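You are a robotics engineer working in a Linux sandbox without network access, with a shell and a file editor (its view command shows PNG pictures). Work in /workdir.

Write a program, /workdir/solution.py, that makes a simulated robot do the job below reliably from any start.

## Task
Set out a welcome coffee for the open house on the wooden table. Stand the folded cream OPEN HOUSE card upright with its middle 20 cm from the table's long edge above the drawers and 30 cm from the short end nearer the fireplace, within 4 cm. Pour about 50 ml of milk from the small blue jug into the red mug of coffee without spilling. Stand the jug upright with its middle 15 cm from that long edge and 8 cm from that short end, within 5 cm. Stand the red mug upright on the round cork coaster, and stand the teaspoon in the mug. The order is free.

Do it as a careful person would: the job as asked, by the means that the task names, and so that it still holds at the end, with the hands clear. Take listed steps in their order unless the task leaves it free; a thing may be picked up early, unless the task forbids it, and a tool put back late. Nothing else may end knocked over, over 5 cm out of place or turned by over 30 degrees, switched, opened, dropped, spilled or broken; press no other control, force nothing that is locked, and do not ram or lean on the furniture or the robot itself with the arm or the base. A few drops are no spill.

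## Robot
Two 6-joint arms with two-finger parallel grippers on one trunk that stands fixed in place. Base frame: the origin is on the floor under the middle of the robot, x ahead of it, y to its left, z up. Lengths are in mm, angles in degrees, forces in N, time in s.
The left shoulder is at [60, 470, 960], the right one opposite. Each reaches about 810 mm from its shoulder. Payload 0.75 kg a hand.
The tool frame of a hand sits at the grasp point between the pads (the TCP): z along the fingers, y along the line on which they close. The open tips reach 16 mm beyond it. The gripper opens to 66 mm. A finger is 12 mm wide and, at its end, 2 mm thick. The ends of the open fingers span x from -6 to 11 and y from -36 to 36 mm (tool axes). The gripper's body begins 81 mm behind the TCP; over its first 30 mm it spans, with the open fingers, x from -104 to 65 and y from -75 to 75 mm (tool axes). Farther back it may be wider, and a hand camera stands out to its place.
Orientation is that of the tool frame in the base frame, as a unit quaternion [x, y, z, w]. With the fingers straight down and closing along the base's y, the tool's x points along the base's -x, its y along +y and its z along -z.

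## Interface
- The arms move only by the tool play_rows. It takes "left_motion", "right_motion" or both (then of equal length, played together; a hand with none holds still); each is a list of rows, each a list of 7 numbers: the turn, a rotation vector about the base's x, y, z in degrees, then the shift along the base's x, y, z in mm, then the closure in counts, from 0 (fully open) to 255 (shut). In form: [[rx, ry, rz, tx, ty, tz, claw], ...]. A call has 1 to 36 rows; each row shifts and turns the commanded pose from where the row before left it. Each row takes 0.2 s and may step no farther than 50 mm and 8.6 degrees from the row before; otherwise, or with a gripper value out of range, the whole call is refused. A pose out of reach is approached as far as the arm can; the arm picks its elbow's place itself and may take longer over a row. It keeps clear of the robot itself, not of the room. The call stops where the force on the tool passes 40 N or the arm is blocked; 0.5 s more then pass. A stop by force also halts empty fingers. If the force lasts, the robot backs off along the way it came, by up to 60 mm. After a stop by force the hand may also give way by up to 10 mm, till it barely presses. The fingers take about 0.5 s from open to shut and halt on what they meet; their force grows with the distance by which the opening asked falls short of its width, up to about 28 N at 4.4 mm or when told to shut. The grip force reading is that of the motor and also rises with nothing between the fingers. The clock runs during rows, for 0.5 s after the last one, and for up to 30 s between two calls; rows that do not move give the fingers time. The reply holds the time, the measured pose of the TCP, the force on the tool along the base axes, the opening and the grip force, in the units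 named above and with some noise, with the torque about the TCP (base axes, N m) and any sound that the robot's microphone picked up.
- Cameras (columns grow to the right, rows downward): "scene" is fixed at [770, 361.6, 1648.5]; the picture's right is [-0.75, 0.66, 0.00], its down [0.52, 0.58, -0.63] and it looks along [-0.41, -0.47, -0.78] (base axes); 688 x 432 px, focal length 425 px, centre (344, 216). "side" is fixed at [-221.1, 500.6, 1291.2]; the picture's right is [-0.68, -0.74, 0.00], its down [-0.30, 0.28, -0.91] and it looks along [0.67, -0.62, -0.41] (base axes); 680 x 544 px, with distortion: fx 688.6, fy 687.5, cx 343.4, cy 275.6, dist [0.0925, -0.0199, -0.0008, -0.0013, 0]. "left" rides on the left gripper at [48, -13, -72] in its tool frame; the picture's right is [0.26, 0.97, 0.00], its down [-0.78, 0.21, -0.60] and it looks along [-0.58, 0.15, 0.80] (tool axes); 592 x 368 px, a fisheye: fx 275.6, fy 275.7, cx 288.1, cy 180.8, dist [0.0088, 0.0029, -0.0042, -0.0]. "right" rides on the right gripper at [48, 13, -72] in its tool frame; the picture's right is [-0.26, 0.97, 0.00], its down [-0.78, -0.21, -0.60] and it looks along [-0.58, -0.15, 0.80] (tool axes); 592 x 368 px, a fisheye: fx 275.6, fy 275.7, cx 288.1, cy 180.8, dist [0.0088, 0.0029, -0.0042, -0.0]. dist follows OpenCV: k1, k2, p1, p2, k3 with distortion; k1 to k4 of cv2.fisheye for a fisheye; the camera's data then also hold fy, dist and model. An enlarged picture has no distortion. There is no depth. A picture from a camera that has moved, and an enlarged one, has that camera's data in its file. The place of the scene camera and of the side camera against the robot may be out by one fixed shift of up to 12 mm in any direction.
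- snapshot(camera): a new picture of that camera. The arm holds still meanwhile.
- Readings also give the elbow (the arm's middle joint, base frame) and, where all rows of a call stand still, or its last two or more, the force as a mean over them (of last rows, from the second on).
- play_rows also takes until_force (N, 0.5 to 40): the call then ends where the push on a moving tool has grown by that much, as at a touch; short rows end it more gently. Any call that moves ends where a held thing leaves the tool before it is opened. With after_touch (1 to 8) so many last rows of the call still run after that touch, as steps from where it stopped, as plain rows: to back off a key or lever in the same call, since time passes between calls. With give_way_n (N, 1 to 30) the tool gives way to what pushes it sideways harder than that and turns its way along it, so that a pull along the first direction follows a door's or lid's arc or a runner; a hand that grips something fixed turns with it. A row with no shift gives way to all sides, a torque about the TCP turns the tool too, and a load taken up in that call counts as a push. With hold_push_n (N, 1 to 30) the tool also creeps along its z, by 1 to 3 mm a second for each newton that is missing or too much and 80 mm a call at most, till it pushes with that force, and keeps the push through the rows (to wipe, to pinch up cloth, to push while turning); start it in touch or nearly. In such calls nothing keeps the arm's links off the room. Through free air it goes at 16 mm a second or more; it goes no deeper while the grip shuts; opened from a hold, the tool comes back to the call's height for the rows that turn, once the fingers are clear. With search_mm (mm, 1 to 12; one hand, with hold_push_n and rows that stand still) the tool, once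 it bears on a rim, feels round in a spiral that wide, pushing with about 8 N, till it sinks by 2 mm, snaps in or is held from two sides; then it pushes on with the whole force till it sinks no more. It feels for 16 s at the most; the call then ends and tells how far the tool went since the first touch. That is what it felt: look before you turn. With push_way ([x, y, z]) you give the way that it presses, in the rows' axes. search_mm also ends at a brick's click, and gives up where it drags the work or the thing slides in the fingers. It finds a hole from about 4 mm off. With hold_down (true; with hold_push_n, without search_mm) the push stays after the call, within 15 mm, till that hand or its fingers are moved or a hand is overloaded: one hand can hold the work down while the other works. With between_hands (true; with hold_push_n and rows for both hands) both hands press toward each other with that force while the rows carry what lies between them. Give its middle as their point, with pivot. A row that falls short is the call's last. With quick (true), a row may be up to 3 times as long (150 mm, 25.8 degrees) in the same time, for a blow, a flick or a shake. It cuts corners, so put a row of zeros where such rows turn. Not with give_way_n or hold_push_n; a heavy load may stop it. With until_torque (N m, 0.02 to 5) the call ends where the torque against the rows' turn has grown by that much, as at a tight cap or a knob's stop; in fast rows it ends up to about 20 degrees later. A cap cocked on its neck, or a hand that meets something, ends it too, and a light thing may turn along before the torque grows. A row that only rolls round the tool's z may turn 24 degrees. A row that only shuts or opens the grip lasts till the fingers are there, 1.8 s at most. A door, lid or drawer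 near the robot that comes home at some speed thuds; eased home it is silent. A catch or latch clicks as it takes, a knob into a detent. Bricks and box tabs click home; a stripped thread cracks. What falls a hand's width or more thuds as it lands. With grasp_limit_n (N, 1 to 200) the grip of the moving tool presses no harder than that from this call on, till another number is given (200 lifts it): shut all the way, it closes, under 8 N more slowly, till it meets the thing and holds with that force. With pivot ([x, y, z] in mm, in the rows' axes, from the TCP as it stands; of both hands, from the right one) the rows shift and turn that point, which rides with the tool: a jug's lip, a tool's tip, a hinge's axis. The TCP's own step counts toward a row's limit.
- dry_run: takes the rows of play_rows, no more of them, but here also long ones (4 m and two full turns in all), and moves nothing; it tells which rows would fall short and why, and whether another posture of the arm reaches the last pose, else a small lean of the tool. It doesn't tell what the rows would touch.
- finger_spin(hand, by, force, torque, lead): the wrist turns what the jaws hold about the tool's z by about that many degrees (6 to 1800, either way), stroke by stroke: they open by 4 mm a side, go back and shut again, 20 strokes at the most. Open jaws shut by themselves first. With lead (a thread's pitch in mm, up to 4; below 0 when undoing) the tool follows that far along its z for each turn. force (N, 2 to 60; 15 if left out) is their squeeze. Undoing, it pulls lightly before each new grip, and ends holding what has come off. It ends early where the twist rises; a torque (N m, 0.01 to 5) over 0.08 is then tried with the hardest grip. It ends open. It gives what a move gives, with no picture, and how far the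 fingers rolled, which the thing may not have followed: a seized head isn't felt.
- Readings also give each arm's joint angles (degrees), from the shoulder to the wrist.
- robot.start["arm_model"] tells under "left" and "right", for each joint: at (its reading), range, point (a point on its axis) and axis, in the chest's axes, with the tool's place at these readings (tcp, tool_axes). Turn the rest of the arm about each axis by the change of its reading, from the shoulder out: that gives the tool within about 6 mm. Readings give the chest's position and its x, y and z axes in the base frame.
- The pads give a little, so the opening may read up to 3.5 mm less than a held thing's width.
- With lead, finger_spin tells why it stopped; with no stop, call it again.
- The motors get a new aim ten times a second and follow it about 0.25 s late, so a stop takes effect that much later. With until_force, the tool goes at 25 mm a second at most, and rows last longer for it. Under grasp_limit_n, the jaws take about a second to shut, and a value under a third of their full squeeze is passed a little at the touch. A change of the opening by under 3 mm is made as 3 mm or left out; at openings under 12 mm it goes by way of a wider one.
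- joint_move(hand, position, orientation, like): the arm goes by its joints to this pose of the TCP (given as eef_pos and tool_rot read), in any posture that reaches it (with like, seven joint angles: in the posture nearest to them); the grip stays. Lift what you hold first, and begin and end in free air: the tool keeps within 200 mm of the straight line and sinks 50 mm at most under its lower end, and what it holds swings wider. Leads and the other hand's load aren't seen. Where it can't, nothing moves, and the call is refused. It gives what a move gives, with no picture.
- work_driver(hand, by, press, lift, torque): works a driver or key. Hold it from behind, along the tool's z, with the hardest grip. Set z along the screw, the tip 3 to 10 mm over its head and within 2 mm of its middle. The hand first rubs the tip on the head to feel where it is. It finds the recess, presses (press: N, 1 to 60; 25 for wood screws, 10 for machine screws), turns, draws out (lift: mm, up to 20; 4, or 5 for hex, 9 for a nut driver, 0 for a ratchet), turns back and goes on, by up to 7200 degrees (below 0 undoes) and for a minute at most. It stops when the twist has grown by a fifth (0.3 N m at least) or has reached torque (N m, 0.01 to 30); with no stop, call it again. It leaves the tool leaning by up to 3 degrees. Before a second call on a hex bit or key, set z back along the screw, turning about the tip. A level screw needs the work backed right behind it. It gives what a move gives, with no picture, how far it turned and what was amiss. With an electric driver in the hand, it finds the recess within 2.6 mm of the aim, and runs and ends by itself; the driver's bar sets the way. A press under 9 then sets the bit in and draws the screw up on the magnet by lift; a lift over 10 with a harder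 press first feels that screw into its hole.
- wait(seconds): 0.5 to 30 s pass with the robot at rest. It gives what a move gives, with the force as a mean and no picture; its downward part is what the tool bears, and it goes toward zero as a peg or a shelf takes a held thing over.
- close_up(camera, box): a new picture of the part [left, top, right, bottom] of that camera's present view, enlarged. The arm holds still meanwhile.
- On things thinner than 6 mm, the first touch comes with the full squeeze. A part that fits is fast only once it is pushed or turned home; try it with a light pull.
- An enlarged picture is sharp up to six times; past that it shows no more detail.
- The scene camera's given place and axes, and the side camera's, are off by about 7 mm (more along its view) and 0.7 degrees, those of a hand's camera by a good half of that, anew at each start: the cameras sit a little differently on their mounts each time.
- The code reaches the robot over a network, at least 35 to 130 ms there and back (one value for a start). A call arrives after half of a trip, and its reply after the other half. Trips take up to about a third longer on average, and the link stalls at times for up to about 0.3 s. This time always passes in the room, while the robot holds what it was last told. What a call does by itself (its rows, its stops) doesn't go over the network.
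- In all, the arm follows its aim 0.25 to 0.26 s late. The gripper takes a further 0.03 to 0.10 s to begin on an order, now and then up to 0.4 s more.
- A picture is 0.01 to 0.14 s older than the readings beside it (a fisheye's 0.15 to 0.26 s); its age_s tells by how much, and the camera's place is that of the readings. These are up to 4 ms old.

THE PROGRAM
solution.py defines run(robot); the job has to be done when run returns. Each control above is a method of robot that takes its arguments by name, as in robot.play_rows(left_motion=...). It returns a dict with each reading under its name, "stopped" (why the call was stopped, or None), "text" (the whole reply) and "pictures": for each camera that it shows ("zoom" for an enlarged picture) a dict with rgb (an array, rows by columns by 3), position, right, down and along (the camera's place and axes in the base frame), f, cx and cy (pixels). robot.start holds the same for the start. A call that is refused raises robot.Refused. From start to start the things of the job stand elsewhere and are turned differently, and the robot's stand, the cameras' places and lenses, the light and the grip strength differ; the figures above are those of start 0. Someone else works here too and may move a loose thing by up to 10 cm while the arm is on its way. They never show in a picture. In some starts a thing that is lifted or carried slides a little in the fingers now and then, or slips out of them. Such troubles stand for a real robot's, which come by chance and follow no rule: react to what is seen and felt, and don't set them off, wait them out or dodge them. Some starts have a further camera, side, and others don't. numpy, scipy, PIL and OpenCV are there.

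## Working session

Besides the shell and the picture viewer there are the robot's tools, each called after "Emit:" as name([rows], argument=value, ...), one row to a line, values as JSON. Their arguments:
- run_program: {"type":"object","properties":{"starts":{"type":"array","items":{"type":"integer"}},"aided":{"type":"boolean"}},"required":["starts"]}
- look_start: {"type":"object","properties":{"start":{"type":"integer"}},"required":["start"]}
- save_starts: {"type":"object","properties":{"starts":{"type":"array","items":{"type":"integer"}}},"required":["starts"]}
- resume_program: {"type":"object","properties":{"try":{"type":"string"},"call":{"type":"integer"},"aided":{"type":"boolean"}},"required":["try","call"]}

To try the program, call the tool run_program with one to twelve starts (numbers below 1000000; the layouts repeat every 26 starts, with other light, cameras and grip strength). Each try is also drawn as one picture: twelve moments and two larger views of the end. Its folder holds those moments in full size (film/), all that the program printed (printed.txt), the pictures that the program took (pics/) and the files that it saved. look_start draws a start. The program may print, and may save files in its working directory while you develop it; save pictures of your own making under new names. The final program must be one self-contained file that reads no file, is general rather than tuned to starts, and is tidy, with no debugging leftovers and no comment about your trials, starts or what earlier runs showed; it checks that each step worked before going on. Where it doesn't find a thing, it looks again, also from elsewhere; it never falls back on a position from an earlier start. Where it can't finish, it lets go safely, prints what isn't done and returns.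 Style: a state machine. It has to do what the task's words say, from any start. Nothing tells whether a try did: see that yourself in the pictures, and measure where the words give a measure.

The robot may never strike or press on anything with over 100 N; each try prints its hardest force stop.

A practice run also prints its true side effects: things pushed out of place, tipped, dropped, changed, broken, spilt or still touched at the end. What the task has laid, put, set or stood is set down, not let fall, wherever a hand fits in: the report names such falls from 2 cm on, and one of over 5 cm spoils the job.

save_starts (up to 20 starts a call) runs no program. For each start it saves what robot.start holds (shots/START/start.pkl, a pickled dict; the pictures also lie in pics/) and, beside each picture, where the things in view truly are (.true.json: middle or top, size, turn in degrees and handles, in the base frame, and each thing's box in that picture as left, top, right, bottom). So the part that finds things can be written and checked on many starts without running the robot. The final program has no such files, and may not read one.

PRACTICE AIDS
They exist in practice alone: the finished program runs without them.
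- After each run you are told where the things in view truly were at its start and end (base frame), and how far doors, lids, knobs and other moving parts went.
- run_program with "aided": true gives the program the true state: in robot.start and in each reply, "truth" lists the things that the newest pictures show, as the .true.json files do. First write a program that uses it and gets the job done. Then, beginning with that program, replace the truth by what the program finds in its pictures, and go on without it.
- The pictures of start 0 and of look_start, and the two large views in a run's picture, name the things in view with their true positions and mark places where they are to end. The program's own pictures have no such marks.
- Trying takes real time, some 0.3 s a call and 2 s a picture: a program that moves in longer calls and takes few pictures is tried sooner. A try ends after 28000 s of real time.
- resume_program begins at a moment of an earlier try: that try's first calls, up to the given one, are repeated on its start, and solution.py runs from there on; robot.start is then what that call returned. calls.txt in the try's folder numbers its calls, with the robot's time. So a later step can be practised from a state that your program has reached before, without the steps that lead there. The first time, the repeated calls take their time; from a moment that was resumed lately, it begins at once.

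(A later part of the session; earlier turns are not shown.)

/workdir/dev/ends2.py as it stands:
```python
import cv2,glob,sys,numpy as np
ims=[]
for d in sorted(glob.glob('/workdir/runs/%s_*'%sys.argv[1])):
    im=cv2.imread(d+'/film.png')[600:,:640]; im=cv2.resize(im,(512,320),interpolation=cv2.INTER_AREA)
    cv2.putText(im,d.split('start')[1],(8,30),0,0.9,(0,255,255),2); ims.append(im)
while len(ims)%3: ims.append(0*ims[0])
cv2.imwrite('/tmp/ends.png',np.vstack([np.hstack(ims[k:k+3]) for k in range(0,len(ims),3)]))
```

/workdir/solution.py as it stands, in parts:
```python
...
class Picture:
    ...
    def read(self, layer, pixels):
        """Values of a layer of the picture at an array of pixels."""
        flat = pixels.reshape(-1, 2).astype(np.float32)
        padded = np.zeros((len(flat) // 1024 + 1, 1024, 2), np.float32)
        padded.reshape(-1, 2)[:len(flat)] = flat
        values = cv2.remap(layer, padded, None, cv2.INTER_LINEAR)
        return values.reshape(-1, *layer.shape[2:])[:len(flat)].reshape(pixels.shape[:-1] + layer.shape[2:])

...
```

Emit:
run_program(starts=[582,583,584,585,586,587,588,589,590,591,592,593])

```text
start 582: the program ran to its end; ended at 886 s after 737 calls; force stops 0; side effects: none; picture: runs/048_start582/film.png
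truly, at the start (base frame, mm): open house sign middle [496.0, -23.0, 788.0], turned 44.0 degrees; milk jug middle [269.0, 182.0, 810.0], turned 132.0 degrees; mug middle [395.0, 64.0, 807.0], turned 83.0 degrees; coaster top [453.0, 198.0, 766.0], turned 45.0 degrees; teaspoon middle [431.0, 304.0, 767.0], turned 135.0 degrees; coffee mug top [392.0, 46.0, 767.0], turned 83.0 degrees; coaster middle [453.0, 198.0, 763.0], turned 45.0 degrees
truly, at the end (base frame, mm): open house sign middle [545.0, 119.0, 788.0], turned 106.0 degrees; milk jug middle [347.0, 231.0, 810.0], turned -122.0 degrees; mug middle [453.0, 215.0, 813.0], turned 90.0 degrees; coaster top [453.0, 197.0, 766.0], turned 45.0 degrees; teaspoon middle [462.0, 200.0, 830.0], turned -176.0 degrees; coffee mug top [453.0, 197.0, 773.0], turned 90.0 degrees
truly, parts that move: left table drawer slides from 0 (shut) to 330 (open) mm: 0 at the start, 0 to 0 on the way, 0 at the end; clipboard clip turns from -6 (shut) to 28 (open) degrees: -4.5 at the start, -4.5 to -4.5 on the way, -4.5 at the end; red zero key slides from 0 (shut) to 6 (open) mm: -0 at the start, -0 to -0 on the way, -0 at the end; count key slides from 0 (shut) to 6 (open) mm: -0 at the start, -0 to -0 on the way, -0 at the end; tens wheel turns from -10 (shut) to 334 (open) degrees: -0 at the start, -0 to -0 on the way, -0 at the end; ones wheel turns from -10 (shut) to 334 (open) degrees: -0 at the start, -0 to -0 on the way, -0 at the end; ink pad lid turns from 0 (shut) to 178 (open) degrees: 178 at the start, 178 to 178 on the way, 178 at the end
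The coffee is set out (51 ml of milk poured)

start 583: the program ran to its end; ended at 569 s after 499 calls; force stops 0; side effects: none; picture: runs/048_start583/film.png
truly, at the start (base frame, mm): open house sign middle [323.0, -362.0, 788.0], turned -177.0 degrees; milk jug middle [356.0, -56.0, 810.0], turned 14.0 degrees; mug middle [341.0, -188.0, 807.0], turned -107.0 degrees; coaster top [460.0, -180.0, 766.0], turned 0.0 degrees; teaspoon middle [520.0, -90.0, 767.0], turned 90.0 degrees; coffee mug top [346.0, -171.0, 767.0], turned -107.0 degrees; coaster middle [460.0, -180.0, 763.0], turned 0.0 degrees
truly, at the end (base frame, mm): open house sign middle [470.0, -301.0, 788.0], turned -179.0 degrees; milk jug middle [411.0, -74.0, 810.0], turned 136.0 degrees; mug middle [456.0, -196.0, 813.0], turned -104.0 degrees; coaster top [460.0, -180.0, 766.0], turned 0.0 degrees; teaspoon middle [463.0, -189.0, 831.0], turned 105.0 degrees; coffee mug top [460.0, -179.0, 773.0], turned -104.0 degrees; red zero key middle [569.0, -559.0, 783.0], slid to -0.0 (shut 0.0, open 6.0); count key middle [569.0, -592.0, 783.0], slid to -0.0 (shut 0.0, open 6.0); tens wheel middle [611.0, -572.0, 792.0], turned to -0.0 degrees (shut -10.0, open 334.0); ones wheel middle [611.0, -587.0, 792.0], turned to -0.0 degrees (shut -10.0, open 334.0); visitor counter middle [592.0, -580.0, 785.0], turned 0.0 degrees; left number wheel middle [579.0, -681.0, 790.0], turned to 0.0 degrees (shut 0.0, open 360.0); pen middle [630.0, -495.0, 765.0], turned 4.0 degrees; visitor card middle [600.0, -390.0, 760.0], its own corners [[562.0, -327.0, 760.0], [562.0, -454.0, 760.0], [638.0, -454.0, 760.0], [638.0, -327.0, 760.0]], 100% lying open
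truly, parts that move: red zero key slides from 0 (shut) to 6 (open) mm: -0 at the start, -0 to -0 on the way, -0 at the end; count key slides from 0 (shut) to 6 (open) mm: -0 at the start, -0 to -0 on the way, -0 at the end; middle number wheel turns from 0 (shut) to 360 (open) degrees: 0 at the start, 0 to 0 on the way, 0 at the end; left number wheel turns from 0 (shut) to 360 (open) degrees: 0 at the start, 0 to 0 on the way, 0 at the end; left table drawer slides from 0 (shut) to 330 (open) mm: 0 at the start, 0 to 0 on the way, 0 at the end; right number wheel turns from 0 (shut) to 360 (open) degrees: 0 at the start, 0 to 0 on the way, 0 at the end; clipboard clip turns from -6 (shut) to 28 (open) degrees: -4.5 at the start, -4.5 to -4.5 on the way, -4.5 at the end; ink pad lid turns from 0 (shut) to 178 (open) degrees: 178 at the start, 178 to 178 on the way, 178 at the end
The coffee is set out (50 ml of milk poured)

start 584: the program ran to its end; ended at 659 s after 544 calls; force stops 0; side effects: none; picture: runs/048_start584/film.png
truly, at the start (base frame, mm): open house sign middle [482.0, -13.0, 788.0], turned -67.0 degrees; milk jug middle [310.0, 197.0, 810.0], turned 45.0 degrees; mug middle [366.0, 90.0, 807.0], turned -166.0 degrees; coaster top [453.0, 198.0, 766.0], turned 45.0 degrees; teaspoon middle [431.0, 304.0, 767.0], turned 135.0 degrees; coffee mug top [383.0, 95.0, 767.0], turned -166.0 degrees; coaster middle [453.0, 198.0, 763.0], turned 45.0 degrees
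truly, at the end (base frame, mm): open house sign middle [549.0, 115.0, 788.0], turned -61.0 degrees; milk jug middle [351.0, 229.0, 810.0], turned -121.0 degrees; mug middle [457.0, 214.0, 813.0], turned 75.0 degrees; coaster top [453.0, 198.0, 766.0], turned 45.0 degrees; teaspoon middle [448.0, 209.0, 832.0], turned -78.0 degrees; coffee mug top [452.0, 197.0, 773.0], turned 75.0 degrees; sign-in sheet middle [603.0, 377.0, 763.0], its own corners [[428.0, 355.0, 763.0], [581.0, 202.0, 764.0], [779.0, 399.0, 764.0], [626.0, 552.0, 764.0]], 100% lying open; clipboard middle [615.0, 389.0, 769.0], turned 45.0 degrees
truly, parts that move: left table drawer slides from 0 (shut) to 330 (open) mm: 0 at the start, 0 to 0 on the way, 0 at the end; clipboard clip turns from -6 (shut) to 28 (open) degrees: -4.5 at the start, -4.5 to -4.5 on the way, -4.5 at the end; ink pad lid turns from 0 (shut) to 178 (open) degrees: 178 at the start, 178 to 178 on the way, 178 at the end; red zero key slides from 0 (shut) to 6 (open) mm: -0 at the start, -0 to -0 on the way, -0 at the end; tens wheel turns from -10 (shut) to 334 (open) degrees: -0 at the start, -0 to -0 on the way, -0 at the end; count key slides from 0 (shut) to 6 (open) mm: -0 at the start, -0 to -0 on the way, -0 at the end
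The coffee is set out (50 ml of milk poured)

start 585: the program ran to its end; ended at 650 s after 566 calls; force stops 0; side effects: none; picture: runs/048_start585/film.png
truly, at the start (base frame, mm): open house sign middle [598.0, 33.0, 788.0], turned -19.0 degrees; milk jug middle [268.0, 191.0, 810.0], turned 93.0 degrees; mug middle [389.0, 90.0, 807.0], turned -31.0 degrees; coaster top [453.0, 198.0, 766.0], turned 45.0 degrees; teaspoon middle [431.0, 304.0, 767.0], turned 135.0 degrees; coffee mug top [373.0, 99.0, 767.0], turned -31.0 degrees; coaster middle [453.0, 198.0, 763.0], turned 45.0 degrees
truly, at the end (base frame, mm): open house sign middle [546.0, 117.0, 788.0], turned -89.0 degrees; milk jug middle [350.0, 232.0, 810.0], turned -119.0 degrees; mug middle [470.0, 193.0, 813.0], turned -15.0 degrees; coaster top [453.0, 197.0, 766.0], turned 45.0 degrees; teaspoon middle [466.0, 198.0, 832.0], turned -173.0 degrees; coffee mug top [452.0, 197.0, 773.0], turned -15.0 degrees
truly, parts that move: left table drawer slides from 0 (shut) to 330 (open) mm: 0 at the start, 0 to 0 on the way, 0 at the end; clipboard clip turns from -6 (shut) to 28 (open) degrees: -4.5 at the start, -4.5 to -4.5 on the way, -4.5 at the end; ink pad lid turns from 0 (shut) to 178 (open) degrees: 178 at the start, 178 to 178 on the way, 178 at the end; red zero key slides from 0 (shut) to 6 (open) mm: -0 at the start, -0 to -0 on the way, -0 at the end; tens wheel turns from -10 (shut) to 334 (open) degrees: -0 at the start, -0 to -0 on the way, -0 at the end; count key slides from 0 (shut) to 6 (open) mm: -0 at the start, -0 to -0 on the way, -0 at the end; ones wheel turns from -10 (shut) to 334 (open) degrees: -0 at the start, -0 to -0 on the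 way, -0 at the end; left number wheel turns from 0 (shut) to 360 (open) degrees: 0 at the start, 0 to 0 on the way, 0 at the end
The coffee is set out (53 ml of milk poured)

start 586: the program ran to its end; ended at 693 s after 541 calls; force stops 0; side effects: none; picture: runs/048_start586/film.png
truly, at the start (base frame, mm): open house sign middle [569.0, -88.0, 788.0], turned -25.0 degrees; host's table top [1004.0, -57.0, 760.0], turned 45.0 degrees; milk jug middle [266.0, 226.0, 810.0], turned 44.0 degrees; mug middle [475.0, 4.0, 807.0], turned -125.0 degrees; coaster top [453.0, 198.0, 766.0], turned 45.0 degrees; teaspoon middle [431.0, 304.0, 767.0], turned 135.0 degrees; coffee mug top [485.0, 18.0, 767.0], turned -125.0 degrees; coaster middle [453.0, 198.0, 763.0], turned 45.0 degrees
truly, at the end (base frame, mm): open house sign middle [549.0, 104.0, 788.0], turned 45.0 degrees; milk jug middle [351.0, 228.0, 810.0], turned -120.0 degrees; mug middle [473.0, 197.0, 813.0], turned -1.0 degrees; coaster top [453.0, 198.0, 766.0], turned 45.0 degrees; teaspoon middle [461.0, 206.0, 831.0], turned -131.0 degrees; coffee mug top [455.0, 198.0, 773.0], turned -1.0 degrees; sign-in sheet middle [603.0, 377.0, 763.0], its own corners [[428.0, 355.0, 763.0], [581.0, 202.0, 764.0], [778.0, 399.0, 764.0], [626.0, 552.0, 764.0]], 100% lying open
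truly, parts that move: clipboard clip turns from -6 (shut) to 28 (open) degrees: -4.5 at the start, -4.5 to -4.5 on the way, -4.5 at the end; ink pad lid turns from 0 (shut) to 178 (open) degrees: 178 at the start, 178 to 178 on the way, 178 at the end; red zero key slides from 0 (shut) to 6 (open) mm: -0 at the start, -0 to -0 on the way, -0 at the end; tens wheel turns from -10 (shut) to 334 (open) degrees: -0 at the start, -0 to -0 on the way, -0 at the end; left table drawer slides from 0 (shut) to 330 (open) mm: 0 at the start, 0 to 0 on the way, 0 at the end; count key slides from 0 (shut) to 6 (open) mm: -0 at the start, -0 to -0 on the way, -0 at the end; ones wheel turns from -10 (shut) to 334 (open) degrees: -0 at the start, -0 to -0 on the way, -0 at the end; left number wheel turns from 0 (shut) to 360 (open) degrees: 0 at the start, 0 to 0 on the way, 0 at the end
The coffee is set out (50 ml of milk poured)

start 587: the program ran to its end; ended at 582 s after 484 calls; force stops 0; side effects: none; picture: runs/048_start587/film.png
truly, at the start (base frame, mm): open house sign middle [549.0, 53.0, 788.0], turned 13.0 degrees; milk jug middle [310.0, 267.0, 810.0], turned 45.0 degrees; mug middle [371.0, 160.0, 807.0], turned 14.0 degrees; coaster top [453.0, 269.0, 766.0], turned 45.0 degrees; teaspoon middle [431.0, 375.0, 767.0], turned 135.0 degrees; coffee mug top [354.0, 155.0, 767.0], turned 14.0 degrees; coaster middle [453.0, 269.0, 763.0], turned 45.0 degrees
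truly, at the end (base frame, mm): open house sign middle [543.0, 187.0, 788.0], turned 31.0 degrees; milk jug middle [345.0, 301.0, 810.0], turned -120.0 degrees; mug middle [471.0, 274.0, 813.0], turned 16.0 degrees; coaster top [453.0, 268.0, 766.0], turned 45.0 degrees; teaspoon middle [466.0, 273.0, 832.0], turned -164.0 degrees; coffee mug top [454.0, 269.0, 773.0], turned 16.0 degrees; sign-in sheet middle [603.0, 448.0, 763.0], its own corners [[428.0, 426.0, 763.0], [581.0, 273.0, 764.0], [779.0, 470.0, 764.0], [626.0, 623.0, 764.0]], 100% lying open; clipboard middle [615.0, 459.0, 769.0], turned 45.0 degrees; coaster middle [453.0, 268.0, 763.0], turned 45.0 degrees
truly, parts that move: left table drawer slides from 0 (shut) to 330 (open) mm: 0 at the start, 0 to 0 on the way, 0 at the end; red zero key slides from 0 (shut) to 6 (open) mm: -0 at the start, -0 to -0 on the way, -0 at the end; clipboard clip turns from -6 (shut) to 28 (open) degrees: -4.5 at the start, -4.5 to -4.5 on the way, -4.5 at the end; ink pad lid turns from 0 (shut) to 178 (open) degrees: 178 at the start, 178 to 178 on the way, 178 at the end; count key slides from 0 (shut) to 6 (open) mm: -0 at the start, -0 to -0 on the way, -0 at the end; ones wheel turns from -10 (shut) to 334 (open) degrees: -0 at the start, -0 to -0 on the way, -0 at the end; left number wheel turns from 0 (shut) to 360 (open) degrees: 0 at the start, 0 to 0 on the way, 0 at the end
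The coffee is set out (52 ml of milk poured)

start 588: the program ran to its end; ended at 609 s after 509 calls; force stops 0; side effects: none; picture: runs/048_start588/film.png
truly, at the start (base frame, mm): open house sign middle [583.0, 20.0, 788.0], turned -111.0 degrees; milk jug middle [270.0, 182.0, 810.0], turned -149.0 degrees; mug middle [377.0, 69.0, 807.0], turned 127.0 degrees; coaster top [453.0, 198.0, 766.0], turned 45.0 degrees; teaspoon middle [431.0, 304.0, 767.0], turned 135.0 degrees; coffee mug top [388.0, 55.0, 767.0], turned 127.0 degrees; coaster middle [453.0, 198.0, 763.0], turned 45.0 degrees; sign-in sheet middle [603.0, 377.0, 763.0], its own corners [[428.0, 355.0, 763.0], [581.0, 202.0, 764.0], [779.0, 399.0, 764.0], [626.0, 552.0, 764.0]], 100% lying open; clipboard middle [615.0, 389.0, 769.0], turned 45.0 degrees
truly, at the end (base frame, mm): open house sign middle [543.0, 109.0, 788.0], turned -135.0 degrees; milk jug middle [348.0, 232.0, 810.0], turned -119.0 degrees; mug middle [450.0, 213.0, 813.0], turned 106.0 degrees; coaster top [453.0, 197.0, 766.0], turned 45.0 degrees; teaspoon middle [466.0, 196.0, 832.0], turned -172.0 degrees; coffee mug top [454.0, 196.0, 773.0], turned 106.0 degrees
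truly, parts that move: clipboard clip turns from -6 (shut) to 28 (open) degrees: -4.5 at the start, -4.5 to -4.5 on the way, -4.5 at the end; left table drawer slides from 0 (shut) to 330 (open) mm: 0 at the start, 0 to 0 on the way, 0 at the end; red zero key slides from 0 (shut) to 6 (open) mm: -0 at the start, -0 to -0 on the way, -0 at the end; ink pad lid turns from 0 (shut) to 178 (open) degrees: 178 at the start, 178 to 178 on the way, 178 at the end; count key slides from 0 (shut) to 6 (open) mm: -0 at the start, -0 to -0 on the way, -0 at the end; ones wheel turns from -10 (shut) to 334 (open) degrees: -0 at the start, -0 to -0 on the way, -0 at the end; left number wheel turns from 0 (shut) to 360 (open) degrees: 0 at the start, 0 to 0 on the way, 0 at the end; middle number wheel turns from 0 (shut) to 360 (open) degrees: 0 at the start, 0 to 0 on the way, 0 at the end
The coffee is set out (52 ml of milk poured)

start 589: the program ran to its end; ended at 784 s after 665 calls; force stops 0; side effects: none; picture: runs/048_start589/film.png
truly, at the start (base frame, mm): open house sign middle [487.0, -23.0, 788.0], turned -145.0 degrees; milk jug middle [302.0, 200.0, 810.0], turned 46.0 degrees; mug middle [376.0, 89.0, 807.0], turned -30.0 degrees; coaster top [453.0, 198.0, 766.0], turned 45.0 degrees; teaspoon middle [431.0, 304.0, 767.0], turned 135.0 degrees; coffee mug top [361.0, 98.0, 767.0], turned -30.0 degrees; coaster middle [453.0, 198.0, 763.0], turned 45.0 degrees; sign-in sheet middle [603.0, 377.0, 763.0], its own corners [[428.0, 355.0, 763.0], [581.0, 202.0, 764.0], [778.0, 399.0, 764.0], [626.0, 552.0, 764.0]], 100% lying open
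truly, at the end (base frame, mm): open house sign middle [547.0, 117.0, 788.0], turned -59.0 degrees; milk jug middle [353.0, 233.0, 810.0], turned -120.0 degrees; mug middle [471.0, 198.0, 813.0], turned 0.0 degrees; coaster top [453.0, 198.0, 766.0], turned 45.0 degrees; teaspoon middle [466.0, 199.0, 832.0], turned -168.0 degrees; coffee mug top [453.0, 198.0, 773.0], turned 0.0 degrees; sign-in sheet middle [603.0, 377.0, 763.0], its own corners [[428.0, 355.0, 763.0], [581.0, 202.0, 764.0], [778.0, 399.0, 764.0], [626.0, 552.0, 764.0]], 100% lying open
truly, parts that move: left table drawer slides from 0 (shut) to 330 (open) mm: 0 at the start, 0 to 0 on the way, 0 at the end; clipboard clip turns from -6 (shut) to 28 (open) degrees: -4.5 at the start, -4.5 to -4.5 on the way, -4.5 at the end; ink pad lid turns from 0 (shut) to 178 (open) degrees: 178 at the start, 178 to 178 on the way, 178 at the end; red zero key slides from 0 (shut) to 6 (open) mm: -0 at the start, -0 to -0 on the way, -0 at the end; count key slides from 0 (shut) to 6 (open) mm: -0 at the start, -0 to -0 on the way, -0 at the end; ones wheel turns from -10 (shut) to 334 (open) degrees: -0 at the start, -0 to -0 on the way, -0 at the end; left number wheel turns from 0 (shut) to 360 (open) degrees: 0 at the start, 0 to 0 on the way, 0 at the end; tens wheel turns from -10 (shut) to 334 (open) degrees: -0 at the start, -0 to -0 on the way, -0 at the end
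The coffee is set out (50 ml of milk poured)

start 590: the program ran to its end; ended at 664 s after 523 calls; force stops 0; side effects: none; picture: runs/048_start590/film.png
truly, at the start (base frame, mm): open house sign middle [564.0, -1.0, 788.0], turned 0.0 degrees; milk jug middle [268.0, 192.0, 810.0], turned 109.0 degrees; mug middle [369.0, 69.0, 807.0], turned -28.0 degrees; coaster top [453.0, 198.0, 766.0], turned 45.0 degrees; teaspoon middle [431.0, 304.0, 767.0], turned 135.0 degrees; coffee mug top [353.0, 77.0, 767.0], turned -28.0 degrees; coaster middle [453.0, 198.0, 763.0], turned 45.0 degrees; sign-in sheet middle [603.0, 377.0, 763.0], its own corners [[428.0, 355.0, 763.0], [581.0, 202.0, 764.0], [779.0, 399.0, 764.0], [626.0, 552.0, 764.0]], 100% lying open; clipboard middle [615.0, 389.0, 769.0], turned 45.0 degrees
truly, at the end (base frame, mm): open house sign middle [547.0, 115.0, 788.0], turned 30.0 degrees; milk jug middle [350.0, 228.0, 810.0], turned -119.0 degrees; mug middle [472.0, 197.0, 813.0], turned 0.0 degrees; coaster top [453.0, 198.0, 766.0], turned 45.0 degrees; teaspoon middle [465.0, 195.0, 831.0], turned -176.0 degrees; coffee mug top [454.0, 196.0, 773.0], turned 0.0 degrees
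truly, parts that move: clipboard clip turns from -6 (shut) to 28 (open) degrees: -4.5 at the start, -4.5 to -4.5 on the way, -4.5 at the end; left table drawer slides from 0 (shut) to 330 (open) mm: 0 at the start, 0 to 0 on the way, 0 at the end; ink pad lid turns from 0 (shut) to 178 (open) degrees: 178 at the start, 178 to 178 on the way, 178 at the end; red zero key slides from 0 (shut) to 6 (open) mm: -0 at the start, -0 to -0 on the way, -0 at the end; count key slides from 0 (shut) to 6 (open) mm: -0 at the start, -0 to -0 on the way, -0 at the end; tens wheel turns from -10 (shut) to 334 (open) degrees: -0 at the start, -0 to -0 on the way, -0 at the end; ones wheel turns from -10 (shut) to 334 (open) degrees: -0 at the start, -0 to -0 on the way, -0 at the end
things are not where they were
The coffee is set out (50 ml of milk poured)

start 591: the program ran to its end; ended at 765 s after 611 calls; force stops 0; side effects: none; picture: runs/048_start591/film.png
truly, at the start (base frame, mm): open house sign middle [600.0, -28.0, 788.0], turned -173.0 degrees; milk jug middle [256.0, 206.0, 810.0], turned 37.0 degrees; mug middle [326.0, 123.0, 807.0], turned 53.0 degrees; coaster top [453.0, 198.0, 766.0], turned 45.0 degrees; teaspoon middle [431.0, 304.0, 767.0], turned 135.0 degrees; coffee mug top [315.0, 109.0, 767.0], turned 53.0 degrees; coaster middle [453.0, 198.0, 763.0], turned 45.0 degrees
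truly, at the end (base frame, mm): open house sign middle [548.0, 119.0, 788.0], turned -74.0 degrees; milk jug middle [347.0, 236.0, 810.0], turned -135.0 degrees; mug middle [468.0, 209.0, 813.0], turned 45.0 degrees; coaster top [453.0, 198.0, 766.0], turned 45.0 degrees; teaspoon middle [472.0, 203.0, 833.0], turned -108.0 degrees; coffee mug top [455.0, 196.0, 773.0], turned 45.0 degrees
truly, parts that move: left table drawer slides from 0 (shut) to 330 (open) mm: 0 at the start, 0 to 0 on the way, 0 at the end; clipboard clip turns from -6 (shut) to 28 (open) degrees: -4.5 at the start, -4.5 to -4.5 on the way, -4.5 at the end; ink pad lid turns from 0 (shut) to 178 (open) degrees: 178 at the start, 178 to 178 on the way, 178 at the end; red zero key slides from 0 (shut) to 6 (open) mm: -0 at the start, -0 to -0 on the way, -0 at the end; count key slides from 0 (shut) to 6 (open) mm: -0 at the start, -0 to -0 on the way, -0 at the end; left number wheel turns from 0 (shut) to 360 (open) degrees: 0 at the start, 0 to 0 on the way, 0 at the end; key box lid turns from 0 (shut) to 110 (open) degrees: -0 at the start, -0 to -0 on the way, -0 at the end
The coffee is set out (52 ml of milk poured)

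start 592: the program ran to its end; ended at 575 s after 505 calls; force stops 0; side effects: none; picture: runs/048_start592/film.png
truly, at the start (base frame, mm): open house sign middle [500.0, 13.0, 788.0], turned 158.0 degrees; milk jug middle [266.0, 188.0, 810.0], turned -130.0 degrees; mug middle [358.0, 107.0, 807.0], turned -23.0 degrees; coaster top [453.0, 198.0, 766.0], turned 45.0 degrees; teaspoon middle [431.0, 304.0, 767.0], turned 135.0 degrees; coffee mug top [342.0, 114.0, 767.0], turned -23.0 degrees; coaster middle [453.0, 198.0, 763.0], turned 45.0 degrees; sign-in sheet middle [603.0, 377.0, 763.0], its own corners [[428.0, 355.0, 763.0], [581.0, 202.0, 764.0], [779.0, 399.0, 764.0], [626.0, 552.0, 764.0]], 100% lying open; clipboard middle [615.0, 389.0, 769.0], turned 45.0 degrees
truly, at the end (base frame, mm): open house sign middle [547.0, 116.0, 788.0], turned 150.0 degrees; milk jug middle [351.0, 230.0, 810.0], turned -121.0 degrees; mug middle [471.0, 196.0, 813.0], turned -1.0 degrees; coaster top [453.0, 198.0, 766.0], turned 45.0 degrees; teaspoon middle [465.0, 195.0, 832.0], turned -179.0 degrees; coffee mug top [453.0, 197.0, 773.0], turned -1.0 degrees; sign-in sheet middle [603.0, 377.0, 763.0], its own corners [[428.0, 355.0, 763.0], [581.0, 202.0, 764.0], [779.0, 399.0, 764.0], [626.0, 552.0, 764.0]], 100% lying open
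truly, parts that move: left table drawer slides from 0 (shut) to 330 (open) mm: 0 at the start, 0 to 0 on the way, 0 at the end; clipboard clip turns from -6 (shut) to 28 (open) degrees: -4.5 at the start, -4.5 to -4.5 on the way, -4.5 at the end; ink pad lid turns from 0 (shut) to 178 (open) degrees: 178 at the start, 178 to 178 on the way, 178 at the end; red zero key slides from 0 (shut) to 6 (open) mm: -0 at the start, -0 to -0 on the way, -0 at the end; count key slides from 0 (shut) to 6 (open) mm: -0 at the start, -0 to -0 on the way, -0 at the end; left number wheel turns from 0 (shut) to 360 (open) degrees: 0 at the start, 0 to 0 on the way, 0 at the end; tens wheel turns from -10 (shut) to 334 (open) degrees: -0 at the start, -0 to -0 on the way, -0 at the end
things are not where they were
The coffee is set out (53 ml of milk poured)

start 593: the program ran to its end; ended at 603 s after 532 calls; force stops 0; side effects: none; picture: runs/048_start593/film.png
truly, at the start (base frame, mm): open house sign middle [663.0, 126.0, 788.0], turned -61.0 degrees; milk jug middle [333.0, 244.0, 810.0], turned 41.0 degrees; mug middle [471.0, 60.0, 807.0], turned -5.0 degrees; coaster top [488.0, 233.0, 766.0], turned 45.0 degrees; teaspoon middle [467.0, 339.0, 767.0], turned 135.0 degrees; coffee mug top [453.0, 62.0, 767.0], turned -5.0 degrees; coaster middle [488.0, 233.0, 763.0], turned 45.0 degrees; sign-in sheet middle [639.0, 413.0, 763.0], its own corners [[464.0, 391.0, 763.0], [616.0, 238.0, 764.0], [814.0, 435.0, 764.0], [661.0, 588.0, 764.0]], 100% lying open; clipboard middle [650.0, 424.0, 769.0], turned 45.0 degrees
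truly, at the end (base frame, mm): open house sign middle [577.0, 153.0, 788.0], turned -60.0 degrees; milk jug middle [388.0, 265.0, 810.0], turned -104.0 degrees; mug middle [501.0, 245.0, 813.0], turned 46.0 degrees; coaster top [488.0, 233.0, 766.0], turned 45.0 degrees; teaspoon middle [501.0, 239.0, 833.0], turned -144.0 degrees; coffee mug top [488.0, 233.0, 773.0], turned 46.0 degrees
truly, parts that move: left table drawer slides from 0 (shut) to 330 (open) mm: 0 at the start, 0 to 0 on the way, 0 at the end; clipboard clip turns from -6 (shut) to 28 (open) degrees: -4.5 at the start, -4.5 to -4.5 on the way, -4.5 at the end; ink pad lid turns from 0 (shut) to 178 (open) degrees: 178 at the start, 178 to 178 on the way, 178 at the end; red zero key slides from 0 (shut) to 6 (open) mm: -0 at the start, -0 to -0 on the way, -0 at the end; count key slides from 0 (shut) to 6 (open) mm: -0 at the start, -0 to -0 on the way, -0 at the end; ones wheel turns from -10 (shut) to 334 (open) degrees: -0 at the start, -0 to -0 on the way, -0 at the end; tens wheel turns from -10 (shut) to 334 (open) degrees: -0 at the start, -0 to -0 on the way, -0 at the end
things are not where they were
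The coffee is set out (52 ml of milk poured)
```

```bash
cd /workdir && python dev/ends2.py 048; cmp solution.py /tmp/solution_046.py && cmp solution.py runs/048_start593/solution.py && echo same; python - <<'EOF'
import numpy as np
# start: coaster at start, card end, jug end, mug foot end, coaster end
D={570:((453,198),(545,120),(349,234),(452,197)),571:((453,198),(547,117),(358,230),(452,198)),572:((523,127),(602,31),(425,158),(525,126)),573:((453,198),(549,105),(349,230),(454,197)),
574:((488,233),(584,153),(390,268),(489,232)),575:((453,198),(544,118),(351,232),(454,198)),576:((453,127),(548,39),(348,163),(453,126)),577:((453,198),(529,103),(351,229),(454,196)),
578:((453,198),(547,117),(349,231),(454,196)),579:((460,-180),(475,-303),(415,-84),(462,-178)),580:((453,198),(545,116),(349,230),(453,198)),581:((453,198),(550,116),(353,226),(454,199)),
582:((453,198),(545,119),(347,231),(453,197)),583:((460,-180),(470,-301),(411,-74),(460,-179)),584:((453,198),(549,115),(351,229),(452,197)),585:((453,198),(546,117),(350,232),(452,197)),
586:((453,198),(549,104),(351,228),(455,198)),587:((453,269),(543,187),(345,301),(454,269)),588:((453,198),(543,109),(348,232),(454,196)),589:((453,198),(547,117),(353,233),(453,198)),
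590:((453,198),(547,115),(350,228),(454,196)),591:((453,198),(548,119),(347,236),(455,196)),592:((453,198),(547,116),(351,230),(453,197)),593:((488,233),(577,153),(388,265),(488,233))}
out=[]
for s,(c,k,j,m) in D.items():
    c=np.array(c); a,b=((10,-120),(-40,100)) if c[1]<0 else ((92,-78),(-99,42))
    out.append([np.linalg.norm(k-c-a),np.linalg.norm(j-c-b),np.linalg.norm(m-c)])
print(np.max(out,0).round(1))
EOF
```

```text
same
[23.3 14.   2.8]
```

View /tmp/ends.png

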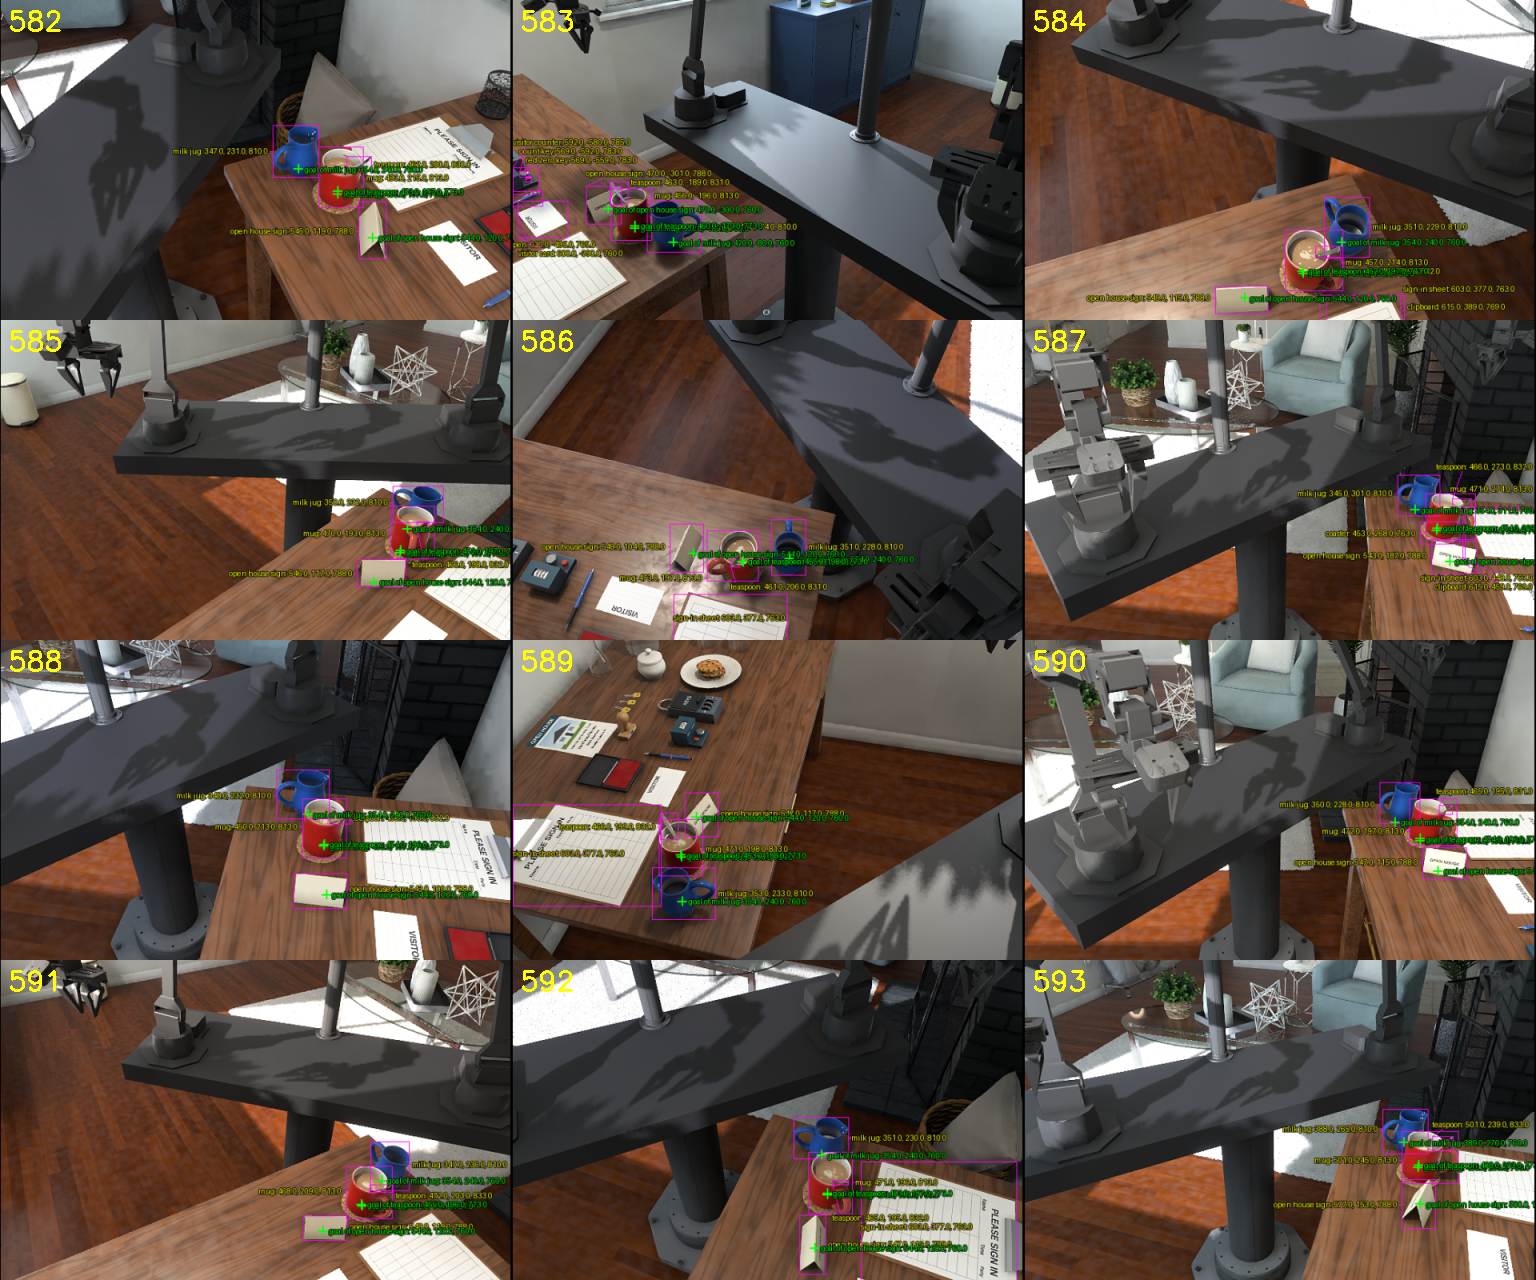

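```bash
cd /workdir && cmp solution.py /tmp/solution_046.py && echo identical && python3 -c "import ast;ast.parse(open('solution.py').read());print('parses')" && wc -l solution.py
```

```text
identical
parses
2493 solution.py
```

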